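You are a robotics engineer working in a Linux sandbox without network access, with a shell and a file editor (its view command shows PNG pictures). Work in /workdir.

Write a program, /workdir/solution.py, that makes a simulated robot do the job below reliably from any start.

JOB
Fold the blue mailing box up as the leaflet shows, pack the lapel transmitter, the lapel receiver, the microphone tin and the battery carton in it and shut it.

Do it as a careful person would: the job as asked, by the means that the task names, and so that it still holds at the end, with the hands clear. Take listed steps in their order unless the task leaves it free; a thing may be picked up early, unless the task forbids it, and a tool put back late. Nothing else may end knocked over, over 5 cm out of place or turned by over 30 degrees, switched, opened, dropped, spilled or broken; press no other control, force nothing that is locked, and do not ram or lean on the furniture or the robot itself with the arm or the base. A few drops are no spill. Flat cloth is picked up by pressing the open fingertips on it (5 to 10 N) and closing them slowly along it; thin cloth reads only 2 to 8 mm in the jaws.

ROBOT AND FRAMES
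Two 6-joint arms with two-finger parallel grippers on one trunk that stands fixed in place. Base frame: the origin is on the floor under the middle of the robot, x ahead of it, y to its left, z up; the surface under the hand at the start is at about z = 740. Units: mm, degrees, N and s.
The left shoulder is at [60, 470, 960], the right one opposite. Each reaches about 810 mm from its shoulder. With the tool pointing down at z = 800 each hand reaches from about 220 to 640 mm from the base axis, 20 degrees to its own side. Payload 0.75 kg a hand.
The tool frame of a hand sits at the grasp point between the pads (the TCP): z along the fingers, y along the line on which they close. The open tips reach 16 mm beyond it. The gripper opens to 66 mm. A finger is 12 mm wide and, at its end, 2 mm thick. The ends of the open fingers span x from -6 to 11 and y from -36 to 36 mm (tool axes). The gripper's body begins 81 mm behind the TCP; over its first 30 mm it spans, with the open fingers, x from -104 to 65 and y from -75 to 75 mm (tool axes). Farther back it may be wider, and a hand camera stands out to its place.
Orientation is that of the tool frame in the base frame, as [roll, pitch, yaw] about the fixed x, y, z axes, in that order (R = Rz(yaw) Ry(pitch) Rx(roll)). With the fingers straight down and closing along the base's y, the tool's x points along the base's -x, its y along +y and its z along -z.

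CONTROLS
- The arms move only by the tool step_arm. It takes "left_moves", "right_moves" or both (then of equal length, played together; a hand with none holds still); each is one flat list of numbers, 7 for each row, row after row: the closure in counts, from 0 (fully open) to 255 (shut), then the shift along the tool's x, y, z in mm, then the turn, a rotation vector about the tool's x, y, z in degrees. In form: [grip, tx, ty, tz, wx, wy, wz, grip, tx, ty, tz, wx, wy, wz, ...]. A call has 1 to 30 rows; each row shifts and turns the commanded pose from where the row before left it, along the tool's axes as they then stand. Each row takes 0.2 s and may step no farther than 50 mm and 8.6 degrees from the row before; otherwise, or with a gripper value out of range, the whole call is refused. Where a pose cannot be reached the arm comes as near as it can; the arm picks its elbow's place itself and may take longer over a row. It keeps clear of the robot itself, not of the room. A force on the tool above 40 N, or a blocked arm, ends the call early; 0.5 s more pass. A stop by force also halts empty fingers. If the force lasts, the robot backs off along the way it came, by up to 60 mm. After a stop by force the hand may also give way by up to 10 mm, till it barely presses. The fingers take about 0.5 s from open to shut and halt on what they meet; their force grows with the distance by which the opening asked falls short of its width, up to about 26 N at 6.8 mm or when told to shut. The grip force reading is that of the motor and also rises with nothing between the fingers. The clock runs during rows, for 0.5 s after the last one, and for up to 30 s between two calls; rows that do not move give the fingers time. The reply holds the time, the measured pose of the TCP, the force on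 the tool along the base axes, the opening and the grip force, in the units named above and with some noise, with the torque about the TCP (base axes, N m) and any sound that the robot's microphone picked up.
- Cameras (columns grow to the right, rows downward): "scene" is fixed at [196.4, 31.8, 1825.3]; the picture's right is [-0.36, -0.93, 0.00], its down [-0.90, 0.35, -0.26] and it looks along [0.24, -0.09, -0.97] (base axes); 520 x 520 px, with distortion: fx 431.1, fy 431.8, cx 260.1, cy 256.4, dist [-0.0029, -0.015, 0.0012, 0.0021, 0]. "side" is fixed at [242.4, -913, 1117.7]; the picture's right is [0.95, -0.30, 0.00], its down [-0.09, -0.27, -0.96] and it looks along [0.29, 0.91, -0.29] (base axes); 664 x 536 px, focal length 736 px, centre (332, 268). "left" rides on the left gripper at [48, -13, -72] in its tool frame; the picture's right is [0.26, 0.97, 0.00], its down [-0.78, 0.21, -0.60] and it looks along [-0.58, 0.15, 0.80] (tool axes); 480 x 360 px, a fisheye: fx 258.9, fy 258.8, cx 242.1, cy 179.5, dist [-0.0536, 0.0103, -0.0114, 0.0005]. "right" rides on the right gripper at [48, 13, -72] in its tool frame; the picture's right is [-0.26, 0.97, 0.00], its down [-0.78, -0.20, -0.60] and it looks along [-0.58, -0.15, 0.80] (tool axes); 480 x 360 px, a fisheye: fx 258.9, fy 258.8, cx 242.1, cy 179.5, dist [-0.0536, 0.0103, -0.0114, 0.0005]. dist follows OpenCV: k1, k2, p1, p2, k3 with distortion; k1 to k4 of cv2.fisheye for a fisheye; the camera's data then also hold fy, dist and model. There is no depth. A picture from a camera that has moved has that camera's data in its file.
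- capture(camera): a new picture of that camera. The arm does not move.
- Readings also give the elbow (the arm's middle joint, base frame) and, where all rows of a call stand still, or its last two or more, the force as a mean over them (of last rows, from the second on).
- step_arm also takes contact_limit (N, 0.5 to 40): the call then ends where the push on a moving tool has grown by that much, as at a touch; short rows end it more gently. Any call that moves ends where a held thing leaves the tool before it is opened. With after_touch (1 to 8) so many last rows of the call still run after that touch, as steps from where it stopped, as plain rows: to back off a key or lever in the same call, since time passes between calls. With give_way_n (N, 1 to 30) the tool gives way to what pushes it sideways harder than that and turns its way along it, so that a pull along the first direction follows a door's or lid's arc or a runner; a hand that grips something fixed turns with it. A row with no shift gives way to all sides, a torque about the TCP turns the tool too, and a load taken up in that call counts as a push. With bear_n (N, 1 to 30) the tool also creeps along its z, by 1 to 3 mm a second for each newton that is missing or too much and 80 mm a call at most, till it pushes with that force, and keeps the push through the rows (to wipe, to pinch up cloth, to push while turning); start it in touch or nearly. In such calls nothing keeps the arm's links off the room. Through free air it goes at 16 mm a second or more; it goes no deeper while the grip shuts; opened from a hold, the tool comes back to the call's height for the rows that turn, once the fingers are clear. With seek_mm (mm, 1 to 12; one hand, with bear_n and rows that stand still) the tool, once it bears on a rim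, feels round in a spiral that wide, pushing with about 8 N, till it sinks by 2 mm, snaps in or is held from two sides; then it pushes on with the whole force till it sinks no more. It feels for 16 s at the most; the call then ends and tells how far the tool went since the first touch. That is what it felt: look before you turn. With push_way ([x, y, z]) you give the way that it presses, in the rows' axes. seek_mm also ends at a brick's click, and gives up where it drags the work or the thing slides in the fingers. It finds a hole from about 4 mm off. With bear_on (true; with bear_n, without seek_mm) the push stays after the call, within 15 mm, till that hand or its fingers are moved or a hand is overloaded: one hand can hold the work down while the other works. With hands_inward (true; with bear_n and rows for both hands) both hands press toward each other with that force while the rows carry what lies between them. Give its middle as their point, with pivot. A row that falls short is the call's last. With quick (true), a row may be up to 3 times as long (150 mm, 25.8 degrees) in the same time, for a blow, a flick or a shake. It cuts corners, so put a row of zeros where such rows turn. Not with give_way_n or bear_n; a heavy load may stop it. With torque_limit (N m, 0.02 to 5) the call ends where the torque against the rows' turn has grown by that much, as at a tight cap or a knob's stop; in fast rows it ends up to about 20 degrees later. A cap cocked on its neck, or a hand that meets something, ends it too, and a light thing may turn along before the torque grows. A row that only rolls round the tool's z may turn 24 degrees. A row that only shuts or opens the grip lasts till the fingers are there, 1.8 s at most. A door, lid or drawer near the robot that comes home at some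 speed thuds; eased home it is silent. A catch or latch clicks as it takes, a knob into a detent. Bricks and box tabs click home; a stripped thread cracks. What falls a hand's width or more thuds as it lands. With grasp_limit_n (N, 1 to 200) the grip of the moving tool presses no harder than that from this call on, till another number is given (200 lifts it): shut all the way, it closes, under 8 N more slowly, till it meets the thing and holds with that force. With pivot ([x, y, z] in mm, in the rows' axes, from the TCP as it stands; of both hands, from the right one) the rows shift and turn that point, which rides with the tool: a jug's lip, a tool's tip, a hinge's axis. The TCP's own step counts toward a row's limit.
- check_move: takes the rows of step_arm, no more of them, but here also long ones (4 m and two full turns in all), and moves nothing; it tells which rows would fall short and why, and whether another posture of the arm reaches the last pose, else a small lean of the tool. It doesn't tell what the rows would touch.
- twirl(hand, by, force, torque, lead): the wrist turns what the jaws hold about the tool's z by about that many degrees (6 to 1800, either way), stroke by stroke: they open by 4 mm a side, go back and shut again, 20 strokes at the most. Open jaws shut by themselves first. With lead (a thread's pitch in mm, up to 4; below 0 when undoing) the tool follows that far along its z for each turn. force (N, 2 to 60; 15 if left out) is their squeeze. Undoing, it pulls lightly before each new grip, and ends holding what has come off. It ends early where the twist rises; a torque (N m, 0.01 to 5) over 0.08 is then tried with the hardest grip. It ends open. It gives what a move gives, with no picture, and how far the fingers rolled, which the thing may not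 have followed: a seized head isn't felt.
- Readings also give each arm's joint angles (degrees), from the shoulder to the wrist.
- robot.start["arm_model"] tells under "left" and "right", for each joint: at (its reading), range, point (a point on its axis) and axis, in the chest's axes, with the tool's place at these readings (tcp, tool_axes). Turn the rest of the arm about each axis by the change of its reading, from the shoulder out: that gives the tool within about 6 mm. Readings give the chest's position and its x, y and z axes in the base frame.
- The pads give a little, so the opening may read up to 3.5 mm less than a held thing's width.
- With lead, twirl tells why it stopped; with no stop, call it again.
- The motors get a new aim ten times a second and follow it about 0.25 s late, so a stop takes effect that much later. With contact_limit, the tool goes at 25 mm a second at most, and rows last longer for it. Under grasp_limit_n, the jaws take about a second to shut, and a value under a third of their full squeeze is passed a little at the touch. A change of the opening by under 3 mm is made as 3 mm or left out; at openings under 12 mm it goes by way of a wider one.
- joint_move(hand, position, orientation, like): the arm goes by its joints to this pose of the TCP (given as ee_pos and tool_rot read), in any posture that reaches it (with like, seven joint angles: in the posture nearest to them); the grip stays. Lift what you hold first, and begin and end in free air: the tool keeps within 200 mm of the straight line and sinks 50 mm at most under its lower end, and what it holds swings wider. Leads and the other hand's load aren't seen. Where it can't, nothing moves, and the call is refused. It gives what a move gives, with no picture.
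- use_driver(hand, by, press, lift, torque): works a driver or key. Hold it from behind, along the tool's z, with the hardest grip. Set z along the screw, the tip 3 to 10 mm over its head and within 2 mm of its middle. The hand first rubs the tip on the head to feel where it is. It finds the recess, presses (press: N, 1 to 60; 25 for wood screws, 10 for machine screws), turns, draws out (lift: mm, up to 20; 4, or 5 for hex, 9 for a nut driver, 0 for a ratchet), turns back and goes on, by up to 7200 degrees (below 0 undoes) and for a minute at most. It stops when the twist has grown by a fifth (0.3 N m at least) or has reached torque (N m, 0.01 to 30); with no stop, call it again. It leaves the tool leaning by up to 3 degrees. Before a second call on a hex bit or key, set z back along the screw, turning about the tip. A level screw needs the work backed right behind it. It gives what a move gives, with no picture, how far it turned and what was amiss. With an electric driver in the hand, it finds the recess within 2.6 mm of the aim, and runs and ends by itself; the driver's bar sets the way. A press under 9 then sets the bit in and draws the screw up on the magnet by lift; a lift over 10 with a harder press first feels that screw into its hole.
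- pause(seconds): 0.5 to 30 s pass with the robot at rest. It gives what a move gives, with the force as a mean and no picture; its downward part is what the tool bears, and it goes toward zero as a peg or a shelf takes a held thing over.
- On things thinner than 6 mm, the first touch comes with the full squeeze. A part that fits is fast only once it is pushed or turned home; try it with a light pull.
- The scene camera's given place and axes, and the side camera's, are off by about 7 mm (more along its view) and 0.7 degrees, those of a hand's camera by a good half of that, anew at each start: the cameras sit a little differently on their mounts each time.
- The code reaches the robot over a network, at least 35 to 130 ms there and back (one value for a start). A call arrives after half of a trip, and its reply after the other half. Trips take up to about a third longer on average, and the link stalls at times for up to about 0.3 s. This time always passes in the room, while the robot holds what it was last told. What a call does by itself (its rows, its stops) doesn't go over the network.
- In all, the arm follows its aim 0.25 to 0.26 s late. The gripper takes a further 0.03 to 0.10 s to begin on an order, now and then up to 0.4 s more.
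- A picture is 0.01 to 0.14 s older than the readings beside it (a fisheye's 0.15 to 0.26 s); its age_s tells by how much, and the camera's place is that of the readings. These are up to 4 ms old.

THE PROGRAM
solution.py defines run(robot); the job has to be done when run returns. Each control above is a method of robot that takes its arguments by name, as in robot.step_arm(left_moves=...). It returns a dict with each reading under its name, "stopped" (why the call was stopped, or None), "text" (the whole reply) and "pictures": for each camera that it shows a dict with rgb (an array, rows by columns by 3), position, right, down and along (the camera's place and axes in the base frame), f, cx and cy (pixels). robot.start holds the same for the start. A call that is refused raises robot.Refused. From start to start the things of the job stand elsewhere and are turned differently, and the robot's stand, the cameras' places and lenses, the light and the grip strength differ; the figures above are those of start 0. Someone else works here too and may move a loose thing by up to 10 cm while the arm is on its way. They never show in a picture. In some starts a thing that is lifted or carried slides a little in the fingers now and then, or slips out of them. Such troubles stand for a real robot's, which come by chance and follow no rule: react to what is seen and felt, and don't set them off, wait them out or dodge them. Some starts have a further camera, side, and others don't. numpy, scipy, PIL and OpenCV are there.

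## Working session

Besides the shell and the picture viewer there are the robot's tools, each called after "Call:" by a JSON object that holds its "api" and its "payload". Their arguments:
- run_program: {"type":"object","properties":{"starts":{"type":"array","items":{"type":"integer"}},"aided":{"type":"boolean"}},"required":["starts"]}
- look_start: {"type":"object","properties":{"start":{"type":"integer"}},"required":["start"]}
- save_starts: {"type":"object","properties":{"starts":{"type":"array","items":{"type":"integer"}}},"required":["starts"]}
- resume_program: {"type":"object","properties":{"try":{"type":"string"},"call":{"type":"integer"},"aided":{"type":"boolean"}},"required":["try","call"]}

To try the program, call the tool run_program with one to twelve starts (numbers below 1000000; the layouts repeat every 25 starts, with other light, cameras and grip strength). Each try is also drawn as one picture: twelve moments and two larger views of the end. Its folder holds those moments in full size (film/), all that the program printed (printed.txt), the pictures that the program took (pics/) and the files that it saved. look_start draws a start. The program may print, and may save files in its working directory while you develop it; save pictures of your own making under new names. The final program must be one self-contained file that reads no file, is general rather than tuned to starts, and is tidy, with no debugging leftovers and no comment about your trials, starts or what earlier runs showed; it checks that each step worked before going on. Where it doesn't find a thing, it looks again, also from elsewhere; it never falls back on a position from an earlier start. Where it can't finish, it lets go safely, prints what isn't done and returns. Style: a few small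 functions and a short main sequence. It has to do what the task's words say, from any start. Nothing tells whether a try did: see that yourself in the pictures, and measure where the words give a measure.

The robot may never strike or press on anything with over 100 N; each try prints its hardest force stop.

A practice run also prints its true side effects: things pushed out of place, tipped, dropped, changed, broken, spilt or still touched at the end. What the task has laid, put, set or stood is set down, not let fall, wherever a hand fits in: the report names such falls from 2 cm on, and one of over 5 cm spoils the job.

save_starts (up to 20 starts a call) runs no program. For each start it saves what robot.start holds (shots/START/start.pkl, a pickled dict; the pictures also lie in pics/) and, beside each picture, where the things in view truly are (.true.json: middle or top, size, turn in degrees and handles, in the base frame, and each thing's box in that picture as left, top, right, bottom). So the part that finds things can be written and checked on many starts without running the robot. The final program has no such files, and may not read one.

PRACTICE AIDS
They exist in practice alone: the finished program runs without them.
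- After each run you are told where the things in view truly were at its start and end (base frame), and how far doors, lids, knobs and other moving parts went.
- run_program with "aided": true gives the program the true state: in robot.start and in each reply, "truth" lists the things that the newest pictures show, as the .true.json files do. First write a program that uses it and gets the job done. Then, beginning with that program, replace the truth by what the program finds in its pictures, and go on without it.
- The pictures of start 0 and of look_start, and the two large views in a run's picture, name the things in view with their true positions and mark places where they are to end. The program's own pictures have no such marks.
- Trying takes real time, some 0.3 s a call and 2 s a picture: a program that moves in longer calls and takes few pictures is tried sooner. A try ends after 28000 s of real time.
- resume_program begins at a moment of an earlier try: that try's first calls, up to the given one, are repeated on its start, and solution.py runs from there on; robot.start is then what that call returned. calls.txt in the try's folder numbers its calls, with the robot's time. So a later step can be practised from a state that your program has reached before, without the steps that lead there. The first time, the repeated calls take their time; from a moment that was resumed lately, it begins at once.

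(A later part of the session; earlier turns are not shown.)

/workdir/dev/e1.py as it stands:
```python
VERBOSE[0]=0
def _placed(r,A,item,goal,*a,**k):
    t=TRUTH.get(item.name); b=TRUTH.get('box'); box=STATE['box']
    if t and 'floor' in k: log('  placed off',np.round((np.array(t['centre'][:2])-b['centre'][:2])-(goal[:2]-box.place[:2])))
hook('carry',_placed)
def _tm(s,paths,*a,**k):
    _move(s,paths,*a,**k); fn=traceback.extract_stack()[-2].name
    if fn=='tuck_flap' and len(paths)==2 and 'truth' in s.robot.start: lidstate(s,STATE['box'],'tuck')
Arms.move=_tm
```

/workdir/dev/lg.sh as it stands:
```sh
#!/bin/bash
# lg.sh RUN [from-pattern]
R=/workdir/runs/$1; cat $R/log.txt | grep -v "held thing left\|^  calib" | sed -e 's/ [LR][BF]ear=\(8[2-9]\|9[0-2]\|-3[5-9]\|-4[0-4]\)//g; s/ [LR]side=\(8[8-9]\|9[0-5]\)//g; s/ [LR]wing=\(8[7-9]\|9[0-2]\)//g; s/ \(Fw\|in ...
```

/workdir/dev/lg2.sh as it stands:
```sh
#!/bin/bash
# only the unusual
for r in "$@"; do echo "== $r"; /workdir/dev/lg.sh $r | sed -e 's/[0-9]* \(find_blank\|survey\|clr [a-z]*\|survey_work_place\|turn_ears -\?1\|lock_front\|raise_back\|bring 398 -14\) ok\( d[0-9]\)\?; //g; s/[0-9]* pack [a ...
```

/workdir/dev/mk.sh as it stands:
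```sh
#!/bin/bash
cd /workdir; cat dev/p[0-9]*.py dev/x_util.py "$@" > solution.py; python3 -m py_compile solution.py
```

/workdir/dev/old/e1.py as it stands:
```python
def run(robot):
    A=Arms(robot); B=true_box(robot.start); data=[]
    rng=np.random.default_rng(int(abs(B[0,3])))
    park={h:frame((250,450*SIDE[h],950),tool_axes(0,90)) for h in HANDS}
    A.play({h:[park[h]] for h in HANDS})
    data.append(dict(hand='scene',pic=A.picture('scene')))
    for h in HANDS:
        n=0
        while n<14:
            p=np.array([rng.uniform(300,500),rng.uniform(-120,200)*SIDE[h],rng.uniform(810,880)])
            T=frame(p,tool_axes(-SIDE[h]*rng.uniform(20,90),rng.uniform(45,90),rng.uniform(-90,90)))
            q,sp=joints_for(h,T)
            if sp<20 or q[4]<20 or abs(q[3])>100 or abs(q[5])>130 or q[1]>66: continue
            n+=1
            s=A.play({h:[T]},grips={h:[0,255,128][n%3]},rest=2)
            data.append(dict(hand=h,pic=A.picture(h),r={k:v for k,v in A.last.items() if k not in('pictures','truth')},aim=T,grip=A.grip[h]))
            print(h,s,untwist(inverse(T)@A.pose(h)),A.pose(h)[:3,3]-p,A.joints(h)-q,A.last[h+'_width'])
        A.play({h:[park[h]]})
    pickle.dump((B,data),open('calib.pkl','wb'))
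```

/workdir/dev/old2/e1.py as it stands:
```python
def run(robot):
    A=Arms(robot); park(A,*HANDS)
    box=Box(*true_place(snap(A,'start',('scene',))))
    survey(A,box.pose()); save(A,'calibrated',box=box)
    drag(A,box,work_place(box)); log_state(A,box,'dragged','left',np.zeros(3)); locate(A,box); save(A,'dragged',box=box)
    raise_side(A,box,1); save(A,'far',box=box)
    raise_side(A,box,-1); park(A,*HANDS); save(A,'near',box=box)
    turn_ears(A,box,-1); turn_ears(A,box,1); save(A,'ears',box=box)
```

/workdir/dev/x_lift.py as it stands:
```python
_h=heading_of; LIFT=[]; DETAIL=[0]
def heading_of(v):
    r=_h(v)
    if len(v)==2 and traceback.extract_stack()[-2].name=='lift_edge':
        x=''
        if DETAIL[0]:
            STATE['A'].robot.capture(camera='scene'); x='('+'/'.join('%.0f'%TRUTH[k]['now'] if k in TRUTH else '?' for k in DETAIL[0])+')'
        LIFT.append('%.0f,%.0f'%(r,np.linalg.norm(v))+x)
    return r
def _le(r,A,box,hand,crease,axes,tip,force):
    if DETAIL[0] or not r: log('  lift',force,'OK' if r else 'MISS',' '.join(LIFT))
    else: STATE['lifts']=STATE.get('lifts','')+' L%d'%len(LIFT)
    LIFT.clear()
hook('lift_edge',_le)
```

```bash
cd /workdir; cat $(ls -d runs/1[0-9][0-9]_* | tail -1)/log.txt | sed -e 's/ [LR][BF]ear=8[0-9]//g; s/ [LR]side=[89][0-9]//g' | cut -c1-170 | head -24
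```

```text
> 286 roll_front
  fit scene [417.2 -72.5  -0.4] err [-8.8  1.5  0.4]  | 
  fit scene [417.1 -72.6  -0.5] err [-8.9  1.4  0.3]  | 
  drag [417.1 -72.6  -0.5] -> [410. -80.   0.]
  fit scene [412.4 -79.2  -0.3] err [-8.6  1.8  0.5]  | 
  fit scene [412.7 -78.9  -0.3] err [-8.3  2.1  0.4]  | 
# 301 roll_walls w [65.9] [421.0, -81.0] -1.0 Fw=90 inw=66 LFear=90 wtop=51
!! call 302 {'stopped in row 14 (right hand)': 'the held thing left the tool; the commanded pose is now the measured one'} stopped in row 14 (right hand): the held thing 
# 304 roll_walls w [25.4] [421.0, -82.0] -1.0 Fw=88 inw=102 LFear=90 wtop=59
# 306 roll_walls w [36.3] [421.0, -82.0] -1.0 Fw=87 inw=91 LFear=90 wtop=56
# 308 roll_walls w [36.7] [421.0, -82.0] -1.0 Fw=86 inw=91 wtop=54
# 310 roll_walls w [24.2] [421.0, -82.0] -1.0 Fw=89 inw=117 LFear=90 wtop=42
  fit scene [402.5 -91.6  -4.4] err [-9.5  3.4  0.4]  | 
  covered front 0.81
TROUBLE 341 Trouble('the front has not stayed folded') [412.0, -95.0] -5.0 Fw=52 inw=79 wtop=35
> 347 roll_front
  fit scene [402.1 -91.6  -4.5] err [-9.9  3.4  0.3]  | 
  fit scene [402.  -91.6  -4.5] err [-10.    3.4   0.3]  | 
  drag [402.  -91.6  -4.5] -> [410. -80.   0.]
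  fit scene [404.7 -81.4  -1.9] err [-9.3  2.6  0.2]  | 
  fit scene [405.  -81.7  -2. ] err [-9.   2.3  0.2]  | 
# 362 roll_walls w [65.9] [414.0, -84.0] -2.0 Fw=90 inw=78 LFear=90 wtop=41
# 364 roll_walls w [40.2] [414.0, -84.0] -2.0 Fw=83 inw=122 wtop=6
# 366 roll_walls w [40.2] [414.0, -84.0] -2.0 Fw=83 inw=120 wtop=9
```

```bash
cd /workdir; dev/mk.sh dev/x_lift.py dev/e1.py
```

```text
(no output)
```

Call:
{"api": "run_program", "payload": {"starts": [44,47,48,37,43,25,28,31], "aided": true}}

```text
start 44: the program ran to its end; ended at 1166 s after 553 calls; force stops 0; side effects: none; picture: runs/111_start44/film.png
truly, at the start (base frame, mm): blue mailing box middle [407.0, -72.0, 741.0], turned -12.0 degrees; lapel transmitter middle [620.0, -379.0, 750.0], turned -99.0 degrees; blue mailing box inside top [407.0, -71.0, 743.0], turned -12.0 degrees; lapel receiver middle [438.0, -435.0, 750.0], turned 13.0 degrees; microphone tin middle [329.0, 305.0, 749.0], turned -53.0 degrees; battery carton middle [453.0, 354.0, 748.0], turned -78.0 degrees; blue mailing box inner wall middle [373.0, -236.0, 741.0], turned to -0.0 degrees (shut 90.0, open 0.0); blue mailing box wall top middle [379.0, -208.0, 741.0], turned to -0.0 degrees (shut 90.0, open 0.0); blue mailing box left back ear middle [304.0, 59.0, 741.0], turned to 0.0 degrees (shut 90.0, open 0.0); blue mailing box front wall middle [385.0, -178.0, 741.0], turned to -0.0 degrees (shut 90.0, open 0.0); blue mailing box left lid wing middle [336.0, 162.0, 741.0], turned to 0.0 degrees (shut 90.0, open 0.0); blue mailing box right front ear middle [510.0, -204.0, 741.0], turned to -0.0 degrees (shut 90.0, open 0.0); blue mailing box back wall middle [429.0, 34.0, 741.0], turned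 to -0.0 degrees (shut 90.0, open 0.0); blue mailing box lid middle [450.0, 134.0, 741.0], turned to 0.0 degrees (shut 90.0, open 0.0); blue mailing box left side middle [282.0, -46.0, 741.0], turned to 0.0 degrees (shut 90.0, open 0.0); blue mailing box lid flap middle [471.0, 231.0, 741.0], turned to 0.0 degrees (shut 90.0, open 0.0)
truly, at the end (base frame, mm): blue mailing box middle [418.0, -14.0, 741.0], turned -1.0 degrees; lapel transmitter middle [460.0, -40.0, 753.0], turned -92.0 degrees; blue mailing box inside top [418.0, -12.0, 743.0], turned -1.0 degrees; lapel receiver middle [370.0, -39.0, 753.0], turned 89.0 degrees; microphone tin middle [454.0, 22.0, 752.0], turned -106.0 degrees; battery carton middle [373.0, 19.0, 751.0], turned -95.0 degrees; blue mailing box left front ear middle [345.0, -92.0, 768.0], turned to 89.6 degrees (shut 90.0, open 0.0); blue mailing box wall top middle [417.0, -93.0, 795.0], turned to 89.3 degrees (shut 90.0, open 0.0); blue mailing box front wall middle [417.0, -96.0, 768.0], turned to 89.5 degrees (shut 90.0, open 0.0); blue mailing box left back ear middle [347.0, 65.0, 768.0], turned to 89.5 degrees (shut 90.0, open 0.0); blue mailing box inner wall middle [417.0, -89.0, 769.0], turned to 89.9 degrees (shut 90.0, open 0.0)
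truly, parts that move: blue mailing box inner wall turns from 90 (shut) to 0 (open) degrees: -0 at the start, -0 to 103.2 on the way, 89.9 at the end; blue mailing box wall top turns from 90 (shut) to 0 (open) degrees: -0 at the start, -0 to 96.4 on the way, 89.3 at the end; blue mailing box left back ear turns from 90 (shut) to 0 (open) degrees: 0 at the start, -69.8 to 155.4 on the way, 89.5 at the end; blue mailing box front wall turns from 90 (shut) to 0 (open) degrees: -0 at the start, -0 to 90.6 on the way, 89.5 at the end; blue mailing box left lid wing turns from 90 (shut) to 0 (open) degrees: 0 at the start, 0 to 147.3 on the way, 88.1 at the end; blue mailing box right front ear turns from 90 (shut) to 0 (open) degrees: -0 at the start, -66.7 to 149.2 on the way, 89.6 at the end; blue mailing box back wall turns from 90 (shut) to 0 (open) degrees: -0 at the start, -0.1 to 90.5 on the way, 87.8 at the end; blue mailing box lid turns from 90 (shut) to 0 (open) degrees: 0 at the start, -1 to 94.7 on the way, 94.6 at the end

start 47: the program ran to its end; ended at 1534 s after 718 calls; force stops 0; side effects: none; picture: runs/111_start47/film.png
truly, at the start (base frame, mm): blue mailing box middle [411.0, -75.0, 741.0], turned 25.0 degrees; lapel transmitter middle [605.0, -430.0, 750.0], turned 44.0 degrees; blue mailing box inside top [410.0, -73.0, 743.0], turned 25.0 degrees; lapel receiver middle [377.0, -322.0, 750.0], turned 25.0 degrees; microphone tin middle [400.0, 299.0, 749.0], turned 74.0 degrees; battery carton middle [596.0, 369.0, 748.0], turned -138.0 degrees; blue mailing box lid middle [321.0, 117.0, 741.0], turned to -0.0 degrees (shut 90.0, open 0.0); blue mailing box back wall middle [365.0, 23.0, 741.0], turned to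 -0.0 degrees (shut 90.0, open 0.0); blue mailing box right lid wing middle [426.0, 170.0, 741.0], turned to 0.0 degrees (shut 90.0, open 0.0); blue mailing box lid flap middle [279.0, 206.0, 741.0], turned to 0.0 degrees (shut 90.0, open 0.0); blue mailing box left lid wing middle [213.0, 70.0, 741.0], turned to 0.0 degrees (shut 90.0, open 0.0); blue mailing box right back ear middle [481.0, 77.0, 741.0], turned to 0.0 degrees (shut 90.0, open 0.0); blue mailing box left back ear middle [249.0, -31.0, 741.0], turned to 0.0 degrees (shut 90.0, open 0.0); blue mailing box left front ear middle [340.0, -226.0, 741.0], turned to -0.0 degrees (shut 90.0, open 0.0); blue mailing box left side middle [294.0, -129.0, 741.0], turned to 0.0 degrees (shut 90.0, open 0.0); blue mailing box front wall middle [456.0, -173.0, 741.0], turned to -0.0 degrees (shut 90.0, open 0.0)
truly, at the end (base frame, mm): blue mailing box middle [425.0, -20.0, 741.0], turned -18.0 degrees; lapel transmitter middle [450.0, -52.0, 753.0], turned 73.0 degrees; blue mailing box inside top [426.0, -18.0, 743.0], turned -18.0 degrees; lapel receiver middle [372.0, -29.0, 753.0], turned 73.0 degrees; microphone tin middle [472.0, 6.0, 752.0], turned -3.0 degrees; battery carton middle [394.0, 24.0, 751.0], turned -107.0 degrees; blue mailing box left lid wing middle [358.0, 97.0, 860.0], turned to 81.6 degrees (shut 90.0, open 0.0); blue mailing box wall top middle [401.0, -95.0, 794.0], turned to 94.2 degrees (shut 90.0, open 0.0); blue mailing box front wall middle [400.0, -98.0, 768.0], turned to 89.5 degrees (shut 90.0, open 0.0); blue mailing box left front ear middle [333.0, -72.0, 768.0], turned to 89.6 degrees (shut 90.0, open 0.0); blue mailing box inner wall middle [403.0, -91.0, 768.0], turned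 to 85.0 degrees (shut 90.0, open 0.0); blue mailing box right front ear middle [469.0, -117.0, 767.0], turned to 89.6 degrees (shut 90.0, open 0.0); blue mailing box lid middle [460.0, 85.0, 858.0], turned to 44.7 degrees (shut 90.0, open 0.0)
truly, parts that move: blue mailing box lid turns from 90 (shut) to 0 (open) degrees: -0 at the start, -1 to 77.8 on the way, 44.7 at the end; blue mailing box back wall turns from 90 (shut) to 0 (open) degrees: -0 at the start, -0.1 to 90.5 on the way, 49.9 at the end; blue mailing box right lid wing turns from 90 (shut) to 0 (open) degrees: 0 at the start, 0 to 161.9 on the way, 89.7 at the end; blue mailing box lid flap turns from 90 (shut) to 0 (open) degrees: 0 at the start, 0 to 121.3 on the way, 60.4 at the end; blue mailing box left lid wing turns from 90 (shut) to 0 (open) degrees: 0 at the start, 0 to 146.6 on the way, 81.6 at the end; blue mailing box right back ear turns from 90 (shut) to 0 (open) degrees: 0 at the start, -72.2 to 149.1 on the way, 88.4 at the end; blue mailing box left back ear turns from 90 (shut) to 0 (open) degrees: 0 at the start, -70.5 to 151.7 on the way, 87 at the end; blue mailing box left front ear turns from 90 (shut) to 0 (open) degrees: -0 at the start, -70.6 to 151.7 on the way, 89.6 at the end
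Stopped: the lid does not swing over. Not done: shut the lid.

start 48: the program ran to its end; ended at 1200 s after 579 calls; force stops 1, the hardest at 40 N; side effects: none; picture: runs/111_start48/film.png
truly, at the start (base frame, mm): blue mailing box middle [487.0, 7.0, 741.0], turned -3.0 degrees; lapel transmitter middle [560.0, -352.0, 750.0], turned -130.0 degrees; blue mailing box inside top [487.0, 9.0, 743.0], turned -3.0 degrees; lapel receiver middle [291.0, -279.0, 750.0], turned -151.0 degrees; microphone tin middle [354.0, 395.0, 749.0], turned -131.0 degrees; battery carton middle [313.0, 298.0, 748.0], turned -9.0 degrees; blue mailing box left front ear middle [353.0, -92.0, 741.0], turned to -0.0 degrees (shut 90.0, open 0.0); blue mailing box inner wall middle [477.0, -160.0, 741.0], turned to -0.0 degrees (shut 90.0, open 0.0); blue mailing box wall top middle [478.0, -131.0, 741.0], turned to -0.0 degrees (shut 90.0, open 0.0); blue mailing box front wall middle [480.0, -101.0, 741.0], turned to -0.0 degrees (shut 90.0, open 0.0); blue mailing box left side middle [359.0, 15.0, 741.0], turned to 0.0 degrees (shut 90.0, open 0.0); blue mailing box left back ear middle [366.0, 122.0, 741.0], turned to 0.0 degrees (shut 90.0, open 0.0); blue mailing box right front ear middle [608.0, -108.0, 741.0], turned to -0.0 degrees (shut 90.0, open 0.0); blue mailing box left lid wing middle [383.0, 229.0, 741.0], turned to 0.0 degrees (shut 90.0, open 0.0); blue mailing box right side middle [615.0, -1.0, 741.0], turned to 0.0 degrees (shut 90.0, open 0.0); blue mailing box back wall middle [493.0, 115.0, 741.0], turned to -0.0 degrees (shut 90.0, open 0.0)
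truly, at the end (base frame, mm): blue mailing box middle [419.0, -18.0, 741.0], turned 0.0 degrees; lapel transmitter middle [461.0, -43.0, 753.0], turned -89.0 degrees; blue mailing box inside top [419.0, -16.0, 743.0], turned 0.0 degrees; lapel receiver middle [369.0, -43.0, 753.0], turned 88.0 degrees; microphone tin middle [457.0, 19.0, 752.0], turned 159.0 degrees; battery carton middle [373.0, 13.0, 751.0], turned 89.0 degrees; blue mailing box left front ear middle [346.0, -96.0, 768.0], turned to 89.6 degrees (shut 90.0, open 0.0); blue mailing box wall top middle [418.0, -96.0, 795.0], turned to 89.0 degrees (shut 90.0, open 0.0); blue mailing box front wall middle [418.0, -100.0, 768.0], turned to 89.5 degrees (shut 90.0, open 0.0); blue mailing box inner wall middle [418.0, -93.0, 769.0], turned to 90.2 degrees (shut 90.0, open 0.0); blue mailing box left back ear middle [347.0, 61.0, 768.0], turned to 89.5 degrees (shut 90.0, open 0.0)
truly, parts that move: blue mailing box left front ear turns from 90 (shut) to 0 (open) degrees: -0 at the start, -69.1 to 154.9 on the way, 89.6 at the end; blue mailing box inner wall turns from 90 (shut) to 0 (open) degrees: -0 at the start, -0 to 110.4 on the way, 90.2 at the end; blue mailing box wall top turns from 90 (shut) to 0 (open) degrees: -0 at the start, -0 to 97.2 on the way, 89 at the end; blue mailing box front wall turns from 90 (shut) to 0 (open) degrees: -0 at the start, -0 to 90.5 on the way, 89.5 at the end; blue mailing box left side turns from 90 (shut) to 0 (open) degrees: 0 at the start, 0 to 158 on the way, 89.7 at the end; blue mailing box left back ear turns from 90 (shut) to 0 (open) degrees: 0 at the start, -69.1 to 153.3 on the way, 89.5 at the end; blue mailing box right front ear turns from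 90 (shut) to 0 (open) degrees: -0 at the start, -65.1 to 148.2 on the way, 89.6 at the end; blue mailing box left lid wing turns from 90 (shut) to 0 (open) degrees: 0 at the start, 0 to 150.5 on the way, 88.4 at the end

start 37: the program ran to its end; ended at 1264 s after 595 calls; force stops 10, the hardest at 40 N; side effects: none; picture: runs/111_start37/film.png
truly, at the start (base frame, mm): blue mailing box middle [438.0, -47.0, 741.0], turned -15.0 degrees; lapel transmitter middle [385.0, -338.0, 750.0], turned -3.0 degrees; blue mailing box inside top [438.0, -45.0, 743.0], turned -15.0 degrees; lapel receiver middle [473.0, -421.0, 750.0], turned -102.0 degrees; microphone tin middle [313.0, 323.0, 749.0], turned -106.0 degrees; battery carton middle [470.0, 432.0, 748.0], turned -41.0 degrees; blue mailing box left lid wing middle [379.0, 191.0, 741.0], turned to 0.0 degrees (shut 90.0, open 0.0); blue mailing box left back ear middle [342.0, 90.0, 741.0], turned to 0.0 degrees (shut 90.0, open 0.0); blue mailing box lid middle [492.0, 157.0, 741.0], turned to 0.0 degrees (shut 90.0, open 0.0); blue mailing box back wall middle [466.0, 58.0, 741.0], turned to -0.0 degrees (shut 90.0, open 0.0); blue mailing box lid flap middle [517.0, 252.0, 741.0], turned to 0.0 degrees (shut 90.0, open 0.0); blue mailing box left front ear middle [286.0, -118.0, 741.0], turned to -0.0 degrees (shut 90.0, open 0.0); blue mailing box wall top middle [402.0, -180.0, 741.0], turned to -0.0 degrees (shut 90.0, open 0.0); blue mailing box inner wall middle [395.0, -209.0, 741.0], turned to -0.0 degrees (shut 90.0, open 0.0); blue mailing box front wall middle [410.0, -152.0, 741.0], turned to -0.0 degrees (shut 90.0, open 0.0); blue mailing box left side middle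 [314.0, -14.0, 741.0], turned to 0.0 degrees (shut 90.0, open 0.0)
truly, at the end (base frame, mm): blue mailing box middle [416.0, -24.0, 741.0], turned 2.0 degrees; lapel transmitter middle [458.0, -48.0, 753.0], turned -88.0 degrees; blue mailing box inside top [416.0, -22.0, 743.0], turned 2.0 degrees; lapel receiver middle [374.0, -52.0, 753.0], turned -88.0 degrees; microphone tin middle [365.0, 439.0, 749.0], turned 112.0 degrees; battery carton middle [470.0, 432.0, 748.0], turned -41.0 degrees; blue mailing box lid flap middle [405.0, 273.0, 769.0], turned to 60.3 degrees (shut 90.0, open 0.0); blue mailing box left lid wing middle [311.0, 186.0, 767.0], turned to 89.3 degrees (shut 90.0, open 0.0); blue mailing box lid middle [409.0, 187.0, 747.0], turned to 0.0 degrees (shut 90.0, open 0.0); blue mailing box right lid wing middle [506.0, 193.0, 767.0], turned to 87.9 degrees (shut 90.0, open 0.0); blue mailing box left front ear middle [346.0, -105.0, 768.0], turned to 89.6 degrees (shut 90.0, open 0.0); blue mailing box wall top middle [419.0, -103.0, 795.0], turned to 90.5 degrees (shut 90.0, open 0.0); blue mailing box front wall middle [419.0, -106.0, 768.0], turned to 89.5 degrees (shut 90.0, open 0.0); blue mailing box inner wall middle [419.0, -99.0, 768.0], turned to 88.7 degrees (shut 90.0, open 0.0)
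truly, parts that move: blue mailing box left lid wing turns from 90 (shut) to 0 (open) degrees: 0 at the start, 0 to 151 on the way, 89.3 at the end; blue mailing box left back ear turns from 90 (shut) to 0 (open) degrees: 0 at the start, -65.3 to 154.3 on the way, 87.2 at the end; blue mailing box lid turns from 90 (shut) to 0 (open) degrees: 0 at the start, -0.6 to 8.5 on the way, 0 at the end; blue mailing box back wall turns from 90 (shut) to 0 (open) degrees: -0 at the start, -0.1 to 88.4 on the way, 2.2 at the end; blue mailing box lid flap turns from 90 (shut) to 0 (open) degrees: 0 at the start, 0 to 123.2 on the way, 60.3 at the end; blue mailing box left front ear turns from 90 (shut) to 0 (open) degrees: -0 at the start, -65.3 to 157.7 on the way, 89.6 at the end; blue mailing box wall top turns from 90 (shut) to 0 (open) degrees: -0 at the start, -0 to 97.6 on the way, 90.5 at the end; blue mailing box inner wall turns from 90 (shut) to 0 (open) degrees: -0 at the start, -0 to 103.6 on the way, 88.7 at the end
Stopped: stopped in row 6 (left hand): the force on the tool passed its limit at 40 N (the readings are from after the stop); the commanded pose is now the measured one. Not done: pack the microphone tin, pack the battery carton, shut the lid.

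start 43: the program ran to its end; ended at 1324 s after 654 calls; force stops 1, the hardest at 40 N; side effects: none; picture: runs/111_start43/film.png
truly, at the start (base frame, mm): blue mailing box middle [438.0, 66.0, 741.0], turned -6.0 degrees; lapel transmitter middle [564.0, -338.0, 750.0], turned -119.0 degrees; blue mailing box inside top [439.0, 67.0, 743.0], turned -6.0 degrees; lapel receiver middle [270.0, -272.0, 750.0], turned -46.0 degrees; microphone tin middle [294.0, 415.0, 749.0], turned -38.0 degrees; battery carton middle [497.0, 512.0, 748.0], turned -133.0 degrees; blue mailing box lid flap middle [473.0, 374.0, 741.0], turned to 0.0 degrees (shut 90.0, open 0.0); blue mailing box lid middle [462.0, 276.0, 741.0], turned to 0.0 degrees (shut 90.0, open 0.0); blue mailing box left lid wing middle [346.0, 292.0, 741.0], turned to 0.0 degrees (shut 90.0, open 0.0); blue mailing box right lid wing middle [579.0, 266.0, 741.0], turned to 0.0 degrees (shut 90.0, open 0.0); blue mailing box back wall middle [450.0, 173.0, 741.0], turned to -0.0 degrees (shut 90.0, open 0.0); blue mailing box inner wall middle [420.0, -101.0, 741.0], turned to -0.0 degrees (shut 90.0, open 0.0); blue mailing box left front ear middle [299.0, -27.0, 741.0], turned to -0.0 degrees (shut 90.0, open 0.0); blue mailing box wall top middle [423.0, -72.0, 741.0], turned to -0.0 degrees (shut 90.0, open 0.0); blue mailing box front wall middle [427.0, -42.0, 741.0], turned to -0.0 degrees (shut 90.0, open 0.0); blue mailing box left back ear middle [323.0, 187.0, 741.0], turned to 0.0 degrees (shut 90.0, open 0.0)
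truly, at the end (base frame, mm): blue mailing box middle [432.0, 7.0, 741.0], turned -6.0 degrees; lapel transmitter middle [476.0, -22.0, 753.0], turned -94.0 degrees; blue mailing box inside top [432.0, 9.0, 743.0], turned -6.0 degrees; lapel receiver middle [387.0, -19.0, 753.0], turned -96.0 degrees; microphone tin middle [475.0, 39.0, 752.0], turned -115.0 degrees; battery carton middle [388.0, 42.0, 751.0], turned -98.0 degrees; blue mailing box left lid wing middle [344.0, 106.0, 860.0], turned to 87.1 degrees (shut 90.0, open 0.0); blue mailing box lid middle [444.0, 115.0, 858.0], turned to 45.2 degrees (shut 90.0, open 0.0); blue mailing box lid flap middle [441.0, 89.0, 944.0], turned to 59.8 degrees (shut 90.0, open 0.0); blue mailing box left back ear middle [369.0, 94.0, 767.0], turned to 88.1 degrees (shut 90.0, open 0.0); blue mailing box back wall middle [443.0, 105.0, 762.0], turned to 49.9 degrees (shut 90.0, open 0.0)
truly, parts that move: blue mailing box lid flap turns from 90 (shut) to 0 (open) degrees: 0 at the start, 0 to 120.8 on the way, 59.8 at the end; blue mailing box lid turns from 90 (shut) to 0 (open) degrees: 0 at the start, -1.3 to 77.4 on the way, 45.2 at the end; blue mailing box left lid wing turns from 90 (shut) to 0 (open) degrees: 0 at the start, 0 to 147.4 on the way, 87.1 at the end; blue mailing box right lid wing turns from 90 (shut) to 0 (open) degrees: 0 at the start, 0 to 161.7 on the way, 88.2 at the end; blue mailing box back wall turns from 90 (shut) to 0 (open) degrees: -0 at the start, -0.1 to 90.5 on the way, 49.9 at the end; blue mailing box inner wall turns from 90 (shut) to 0 (open) degrees: -0 at the start, -0 to 110.5 on the way, 90.4 at the end; blue mailing box left front ear turns from 90 (shut) to 0 (open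) degrees: -0 at the start, -69.4 to 152.4 on the way, 89.6 at the end; blue mailing box wall top turns from 90 (shut) to 0 (open) degrees: -0 at the start, -0 to 97.2 on the way, 88.8 at the end
Stopped: the lid does not swing over. Not done: shut the lid.

start 25: the program ran to its end; ended at 1273 s after 610 calls; force stops 0; side effects: none; picture: runs/111_start25/film.png
truly, at the start (base frame, mm): blue mailing box middle [452.0, -38.0, 741.0], turned 27.0 degrees; lapel transmitter middle [674.0, -376.0, 750.0], turned 16.0 degrees; blue mailing box inside top [451.0, -36.0, 743.0], turned 27.0 degrees; lapel receiver middle [312.0, -278.0, 750.0], turned 162.0 degrees; microphone tin middle [365.0, 353.0, 749.0], turned 36.0 degrees; battery carton middle [714.0, 270.0, 748.0], turned -85.0 degrees; blue mailing box lid middle [355.0, 150.0, 741.0], turned to -0.0 degrees (shut 90.0, open 0.0); blue mailing box right lid wing middle [458.0, 207.0, 741.0], turned to 0.0 degrees (shut 90.0, open 0.0); blue mailing box back wall middle [402.0, 58.0, 741.0], turned to -0.0 degrees (shut 90.0, open 0.0); blue mailing box lid flap middle [310.0, 237.0, 741.0], turned to 0.0 degrees (shut 90.0, open 0.0); blue mailing box right back ear middle [516.0, 116.0, 741.0], turned to 0.0 degrees (shut 90.0, open 0.0); blue mailing box left lid wing middle [249.0, 99.0, 741.0], turned to 0.0 degrees (shut 90.0, open 0.0); blue mailing box left front ear middle [387.0, -192.0, 741.0], turned to -0.0 degrees (shut 90.0, open 0.0); blue mailing box left back ear middle [288.0, -1.0, 741.0], turned to 0.0 degrees (shut 90.0, open 0.0); blue mailing box left side middle [338.0, -97.0, 741.0], turned to 0.0 degrees (shut 90.0, open 0.0); blue mailing box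 right side middle [565.0, 21.0, 741.0], turned to 0.0 degrees (shut 90.0, open 0.0)
truly, at the end (base frame, mm): blue mailing box middle [413.0, -8.0, 741.0], turned -1.0 degrees; lapel transmitter middle [447.0, -31.0, 753.0], turned 88.0 degrees; blue mailing box inside top [413.0, -7.0, 743.0], turned -1.0 degrees; lapel receiver middle [366.0, -34.0, 753.0], turned 89.0 degrees; microphone tin middle [450.0, 27.0, 752.0], turned -29.0 degrees; battery carton middle [368.0, 22.0, 751.0], turned -90.0 degrees; blue mailing box left front ear middle [339.0, -85.0, 768.0], turned to 89.6 degrees (shut 90.0, open 0.0); blue mailing box wall top middle [411.0, -87.0, 794.0], turned to 92.2 degrees (shut 90.0, open 0.0); blue mailing box front wall middle [411.0, -90.0, 768.0], turned to 89.5 degrees (shut 90.0, open 0.0); blue mailing box inner wall middle [411.0, -83.0, 768.0], turned to 87.0 degrees (shut 90.0, open 0.0); blue mailing box left back ear middle [343.0, 72.0, 768.0], turned to 89.5 degrees (shut 90.0, open 0.0); blue mailing box lid flap middle [411.0, -79.0, 766.0], turned to 85.2 degrees (shut 90.0, open 0.0)
truly, parts that move: blue mailing box lid turns from 90 (shut) to 0 (open) degrees: -0 at the start, -0.9 to 94.5 on the way, 94.5 at the end; blue mailing box right lid wing turns from 90 (shut) to 0 (open) degrees: 0 at the start, 0 to 160.5 on the way, 88.8 at the end; blue mailing box back wall turns from 90 (shut) to 0 (open) degrees: -0 at the start, -0.2 to 90.5 on the way, 87.9 at the end; blue mailing box lid flap turns from 90 (shut) to 0 (open) degrees: 0 at the start, 0 to 123 on the way, 85.2 at the end; blue mailing box right back ear turns from 90 (shut) to 0 (open) degrees: 0 at the start, -73.1 to 150 on the way, 90 at the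 end; blue mailing box left lid wing turns from 90 (shut) to 0 (open) degrees: 0 at the start, 0 to 148.1 on the way, 88.1 at the end; blue mailing box left front ear turns from 90 (shut) to 0 (open) degrees: -0 at the start, -72 to 152 on the way, 89.6 at the end; blue mailing box left back ear turns from 90 (shut) to 0 (open) degrees: 0 at the start, -71.9 to 154 on the way, 89.5 at the end

start 28: the program ran to its end; ended at 1251 s after 600 calls; force stops 0; side effects: none; picture: runs/111_start28/film.png
truly, at the start (base frame, mm): blue mailing box middle [413.0, -109.0, 741.0], turned 7.0 degrees; lapel transmitter middle [642.0, -336.0, 750.0], turned -158.0 degrees; blue mailing box inside top [413.0, -107.0, 743.0], turned 7.0 degrees; lapel receiver middle [407.0, -406.0, 750.0], turned -148.0 degrees; microphone tin middle [526.0, 289.0, 749.0], turned 114.0 degrees; battery carton middle [354.0, 322.0, 748.0], turned 98.0 degrees; blue mailing box left front ear middle [299.0, -231.0, 741.0], turned to -0.0 degrees (shut 90.0, open 0.0); blue mailing box front wall middle [426.0, -217.0, 741.0], turned to -0.0 degrees (shut 90.0, open 0.0); blue mailing box wall top middle [430.0, -246.0, 741.0], turned to -0.0 degrees (shut 90.0, open 0.0); blue mailing box inner wall middle [433.0, -275.0, 741.0], turned to -0.0 degrees (shut 90.0, open 0.0); blue mailing box left side middle [286.0, -124.0, 741.0], turned to 0.0 degrees (shut 90.0, open 0.0); blue mailing box left lid wing middle [271.0, 90.0, 741.0], turned to 0.0 degrees (shut 90.0, open 0.0); blue mailing box left back ear middle [274.0, -17.0, 741.0], turned to 0.0 degrees (shut 90.0, open 0.0); blue mailing box lid middle [388.0, 101.0, 741.0], turned to 0.0 degrees (shut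 90.0, open 0.0); blue mailing box right front ear middle [553.0, -201.0, 741.0], turned to -0.0 degrees (shut 90.0, open 0.0); blue mailing box lid flap middle [377.0, 199.0, 741.0], turned to 0.0 degrees (shut 90.0, open 0.0)
truly, at the end (base frame, mm): blue mailing box middle [422.0, 10.0, 741.0], turned -4.0 degrees; lapel transmitter middle [465.0, -20.0, 753.0], turned -93.0 degrees; blue mailing box inside top [422.0, 12.0, 743.0], turned -4.0 degrees; lapel receiver middle [381.0, -17.0, 753.0], turned -96.0 degrees; microphone tin middle [460.0, 45.0, 752.0], turned 48.0 degrees; battery carton middle [380.0, 44.0, 751.0], turned 86.0 degrees; blue mailing box left back ear middle [355.0, 93.0, 768.0], turned to 89.5 degrees (shut 90.0, open 0.0); blue mailing box left front ear middle [345.0, -64.0, 768.0], turned to 89.6 degrees (shut 90.0, open 0.0)
truly, parts that move: blue mailing box left front ear turns from 90 (shut) to 0 (open) degrees: -0 at the start, -70.7 to 151.6 on the way, 89.6 at the end; blue mailing box front wall turns from 90 (shut) to 0 (open) degrees: -0 at the start, -0 to 90.5 on the way, 89.5 at the end; blue mailing box wall top turns from 90 (shut) to 0 (open) degrees: -0 at the start, -0 to 97.3 on the way, 89.7 at the end; blue mailing box inner wall turns from 90 (shut) to 0 (open) degrees: -0 at the start, -0 to 110.2 on the way, 89.6 at the end; blue mailing box left side turns from 90 (shut) to 0 (open) degrees: 0 at the start, 0 to 158.5 on the way, 90 at the end; blue mailing box left lid wing turns from 90 (shut) to 0 (open) degrees: 0 at the start, 0 to 148.8 on the way, 88.1 at the end; blue mailing box left back ear turns from 90 (shut) to 0 (open) degrees: 0 at the start, -70.7 to 152.2 on the way, 89.5 at the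 end; blue mailing box lid turns from 90 (shut) to 0 (open) degrees: 0 at the start, -1.2 to 94.6 on the way, 94.5 at the end

start 31: the program ran to its end; ended at 1206 s after 567 calls; force stops 0; side effects: none; picture: runs/111_start31/film.png
truly, at the start (base frame, mm): blue mailing box middle [403.0, -41.0, 741.0], turned 12.0 degrees; lapel transmitter middle [248.0, -291.0, 750.0], turned -82.0 degrees; blue mailing box inside top [403.0, -40.0, 743.0], turned 12.0 degrees; lapel receiver middle [442.0, -377.0, 750.0], turned -112.0 degrees; microphone tin middle [329.0, 447.0, 749.0], turned 140.0 degrees; battery carton middle [499.0, 367.0, 748.0], turned 66.0 degrees; blue mailing box left front ear middle [300.0, -173.0, 741.0], turned to -0.0 degrees (shut 90.0, open 0.0); blue mailing box left side middle [278.0, -68.0, 741.0], turned to 0.0 degrees (shut 90.0, open 0.0); blue mailing box lid middle [360.0, 165.0, 741.0], turned to 0.0 degrees (shut 90.0, open 0.0); blue mailing box front wall middle [425.0, -147.0, 741.0], turned to -0.0 degrees (shut 90.0, open 0.0); blue mailing box left lid wing middle [245.0, 145.0, 741.0], turned to 0.0 degrees (shut 90.0, open 0.0); blue mailing box wall top middle [431.0, -177.0, 741.0], turned to -0.0 degrees (shut 90.0, open 0.0); blue mailing box back wall middle [381.0, 65.0, 741.0], turned to -0.0 degrees (shut 90.0, open 0.0); blue mailing box inner wall middle [437.0, -205.0, 741.0], turned to -0.0 degrees (shut 90.0, open 0.0); blue mailing box left back ear middle [256.0, 38.0, 741.0], turned to 0.0 degrees (shut 90.0, open 0.0); blue mailing box lid flap middle [340.0, 262.0, 741.0], turned to 0.0 degrees (shut 90.0, open 0.0)
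truly, at the end (base frame, mm): blue mailing box middle [417.0, -11.0, 741.0], turned -1.0 degrees; lapel transmitter middle [460.0, -34.0, 753.0], turned -92.0 degrees; blue mailing box inside top [417.0, -9.0, 743.0], turned -1.0 degrees; lapel receiver middle [374.0, -35.0, 753.0], turned -91.0 degrees; microphone tin middle [457.0, 28.0, 752.0], turned 60.0 degrees; battery carton middle [372.0, 23.0, 751.0], turned 88.0 degrees; blue mailing box left front ear middle [343.0, -88.0, 768.0], turned to 89.6 degrees (shut 90.0, open 0.0); blue mailing box wall top middle [415.0, -90.0, 794.0], turned to 91.8 degrees (shut 90.0, open 0.0); blue mailing box front wall middle [415.0, -93.0, 768.0], turned to 89.5 degrees (shut 90.0, open 0.0); blue mailing box left back ear middle [347.0, 69.0, 768.0], turned to 89.5 degrees (shut 90.0, open 0.0); blue mailing box inner wall middle [415.0, -86.0, 768.0], turned to 87.4 degrees (shut 90.0, open 0.0)
truly, parts that move: blue mailing box left front ear turns from 90 (shut) to 0 (open) degrees: -0 at the start, -74.1 to 151.7 on the way, 89.6 at the end; blue mailing box left side turns from 90 (shut) to 0 (open) degrees: 0 at the start, 0 to 159.6 on the way, 89.9 at the end; blue mailing box lid turns from 90 (shut) to 0 (open) degrees: 0 at the start, -0.9 to 94.5 on the way, 94.4 at the end; blue mailing box front wall turns from 90 (shut) to 0 (open) degrees: -0 at the start, -0 to 90.5 on the way, 89.5 at the end; blue mailing box left lid wing turns from 90 (shut) to 0 (open) degrees: 0 at the start, 0 to 149.3 on the way, 88.1 at the end; blue mailing box wall top turns from 90 (shut) to 0 (open) degrees: -0 at the start, -0 to 97.1 on the way, 91.8 at the end; blue mailing box back wall turns from 90 (shut) to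 0 (open) degrees: -0 at the start, -0.1 to 90.5 on the way, 87.9 at the end; blue mailing box inner wall turns from 90 (shut) to 0 (open) degrees: -0 at the start, -0 to 101.8 on the way, 87.4 at the end
```

```bash
cd /workdir; dev/lg2.sh 111_start47 111_start43 111_start37 111_start28 111_start48 111_start25 | sed 's/ [LR][BF]ear=[0-9]*//g; s/{.stopped in row[^;]*;/STOP;/g' | cut -c1-1300
```

```text
== 111_start47
89 survey_work_place; TROUBLE 117 the box does not slide to its place') [397, -78] 6; 168 side 1 ok L10; 215 side -1 ok L6; 255 turn_ears -1 ok  Rside=87; 311 roll_front; 355 click; ok  inw=86 wtop=93; 367 back; covered flap 0.09; ok  inw=87 wtop=92; 395 wing 1 ok L11  inw=87 wtop=92; 447 wing -1 ok L7  inw=87 wtop=92; 488 flap ok L5  flap=60 wtop=92; 519 bring 398 -14 ok  wtop=92; 541 pack transmitter; spot scene receiver 0.91 [348 -443 135] err [8 -10 -4]; spot right transmitter 0.94 [449 -35.6 3 ] err [13 -4.6 2 ]; off [-13 0]; ok  wtop=92; 555 pack receiver; spot scene receiver 0.90 [348 -443 135] err [8 -10 -4]; spot right receiver 0.92 [365.2 -42.6 3 ] err [10.2 -4.6 0 ]; off [-9 -3]; ok  wtop=92; [-6 0] [-3 -1] 597 shut; 624 t 86 78 91; 626 t 90 74 95; 628 t 90 73 96; TROUBLE 634 the flap does not go in behind the front wall') [406, -10] 1 Bw=90 inw=86 lid=73 flap=96 wtop=94; 640 shut; 662 t 86 78 90; 664 t 90 74 95; 666 t 90 73 96; TROUBLE 672 the flap does not go in behind the front wall') [415, -12] -3 Bw=90 inw=85 lid=73 flap=96 wtop=94; 678 shut; TROUBLE 692 the lid does not swing over') [416, 1] -3 Bw=46 inw=85 wtop=94; 698 shut; TROUBLE 712 the lid does not swing over') [420, -8] -10 Bw=49 inw=85 wtop=94; 
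Stopped: the lid does not swing over Not done: shut the lid.
== 111_start43
122 side 1 ok L11; 163 side -1 ok L6; 259 roll_front; 288 STOP; 294 click; ok; 334 wing 1 ok L10; 378 wing -1 ok L6; 418 flap ok L6; [-3 -2] [-2 -4] [-2 -3] [-7 -3] 514 shut; 541 t 86 77 85; 543 t 89 74 89; 545 t 90 72 90; TROUBLE 551 the flap does not go in behind the front wall') [418, -28] 0 Bw=90 lid=72 flap=90; 557 shut; 579 t 87 76 85; 581 t 90 72 90; 583 t 90 72 89; TROUBLE 589 the flap does not go in behind the front wall') [422, -12] -1 Bw=90 lid=72 flap=89; 595 shut; 617 t 86 77 86; 619 t 88 75 88; 621 t 90 72 90; TROUBLE 627 the flap does not go in behind the front wall') [423, 7] -3 Bw=90 lid=72 flap=90; 633 shut; TROUBLE 648 the lid does not swing over') [424, 19] -4 Bw=46; 
Stopped: the lid does not swing over Not done: shut the lid.
== 111_start37
34 clr transmitter; spot scene transmitter 0.71 [376 -339 87] err [-9 -1 0]; spot scene receiver 0.87 [459 -419 168] err [-14 2 0]; spot scene tin 0.96 [297 327 -31.1] err [-16 4 0]; spot scene carton 0.76 [453 434 48] err [-17 2 -1]; ok; 50 clr receiver; spot scene transmitter 0.68 [339 -442 42] err [-12 1 2]; spot scene receiver 0.88 [460 -419 168] err [-13 2 0]; spot scene tin 0.97 [297 327 -31.1] err [-16 4 0]; spot scene carton 0.76 [453 434 48] err [-17 2 -1]; ok; 51 clr tin; spot scene transmitter 0.67 [339 -442 42] err [-12 1 2]; spot scene receiver 0.87 [460 -419 168] err [-13 2 0]; spot scene tin 0.97 [297 327 -31.1] err [-16 4 0]; spot scene carton 0.77 [453 434 48] err [-17 2 -1]; spot left tin 0.98 [297 325 -31.5] err [-16 2 0]; spot left tin 0.98 [348 439 -6.1] err [-19 2 0]; ok; 64 clr carton; spot scene transmitter 0.67 [339 -442 42] err [-12 1 2]; spot scene receiver 0.87 [460 -419 168] err [-13 2 0]; spot scene tin 0.97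 [350 442 -5.5] err [-17 5 0]; spot scene carton 0.77 [453 434 48] err [-17 2 -1]; ok; 110 side 1; 120 STOP; ok L12; 154 side -1 ok L5; 193 turn_ears -1 ok  Lside=86; 214 turn_ears 1 ok  Lside=87 Rside=87; 242 roll_front; 277 click; ok; 317 wing 1 ok L11; 362 wing -1 ok L7; 403 flap ok L6  flap=61; 435 bring 398 -14 ok  flap=60; 450 pack transmitt
Stopped: stopped in row 6 (left hand): the force on the tool passed its limit at 40 N (the readings are from after the stop); the commanded pose is now the measured one Not done: pack the microphone tin, pack the battery carton, shut the lid.
== 111_start28
64 clr carton; spot left carton 0.63 [366 529 39] err [2 1 0]; ok; 122 side 1 ok L11; 163 side -1 ok L6; 252 roll_front; 286 click; ok; 326 wing 1 ok L9; 369 wing -1 ok L7; 410 flap ok L5  flap=61; 434 bring 398 -14 ok  flap=60; 449 pack transmitter; nf off [-1 -3]; ok  flap=60; 463 pack receiver; nf TROUBLE 469 the receiver is not in the fingers') [410, -18] 1 flap=60; 475 pack receiver; nf off [2 -3]; ok  flap=60; 489 pack tin; nf off [-6 -2]; ok  flap=60; 503 pack carton; nf spot left carton 0.63 [366 528 39] err [2 0 0]; off [-3 -3]; ok  flap=60; 517 shut; 544 t 87 76 87; 546 t 89 74 89; 548 t 90 72 91; TROUBLE 554 the flap does not go in behind the front wall') [421, -24] 0 Bw=90 lid=72 flap=91; 560 shut; 582 t 86 80 93; 584 t 87 83 93; 586 t 87 84 92; ok; 
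== 111_start48
76 clr carton; spot scene tin 0.97 [404 441 -4.8] err [-10 3 0]; ok; 134 side 1 ok L11; 175 side -1 ok L6; 271 roll_front; 300 STOP; 306 click; ok; 346 wing 1 ok L9; 389 wing -1 ok L7; 430 flap ok L7  flap=60; 478 pack transmitter; spot scene carton 0.69 [349 523 138] err [-5 -4 -2]; off [-4 -3]; ok; 492 pack receiver; spot scene carton 0.70 [349 523 138] err [-5 -4 -2]; off [-10 -3]; ok; 506 pack tin; spot scene carton 0.71 [349 523 138] err [-5 -4 -2]; off [-4 -1]; ok; 520 pack carton; spot scene carton 0.68 [349 523 135] err [-5 -4 -5]; off [-5 -3]; ok; 534 shut; 561 t 86 80 96; 563 t 87 83 93; 565 t 87 84 92; ok; 
== 111_start25
34 clr transmitter; spot scene transmitter 0.83 [677 -388 111] err [3 -12 5]; spot right transmitter 0.91 [680 -391 111] err [6 -15 5]; spot right transmitter 0.94 [476 -445 135] err [6 -13 1]; ok; 50 clr receiver; spot scene transmitter 0.83 [473 -444 129] err [3 -12 -5]; ok; 63 clr tin; spot scene transmitter 0.84 [474 -445 129] err [4 -13 -5]; ok; 76 clr carton; spot scene transmitter 0.84 [474 -445 129] err [4 -13 -5]; TROUBLE 84 the carton is not in the fingers') [452, -38] 27; 90 clr carton; spot scene transmitter 0.83 [473 -444 129] err [3 -12 -5]; TROUBLE 95 the carton is not in the fingers') [452, -38] 27; 101 clr carton; spot scene transmitter 0.84 [473 -444 129] err [3 -12 -5]; ok; 166 side 1 ok L10; 206 side -1 ok L6; 302 roll_front; 332 click; ok; 344 back; covered flap 0.1; ok; 372 wing 1 ok L9; 415 wing -1 ok L6; 455 flap ok L6  flap=60; 494 bring 398 -14 ok  flap=60; 509 pack transmitter; spot scene transmitter 0.84 [475 -445 129] err [5 -13 -5]; spot scene carton 0.80 [509 438 39] err [-3 -10 -2]; spot right transmitter 0.93 [475 -445 135] err [5 -13 1]; off [-10 1]; ok  flap=60; [-6 -3] 537 pack tin; spot scene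 carton 0.81 [509 438 39] err [-3 -10 -2]; spot left tin 0.89 [440.6 17.6 -49.9] err [0.6 -11.4 0 ]; off [-5 -2]; ok  flap=60; [-5 -4] 565 shut; 592 t 86 
```

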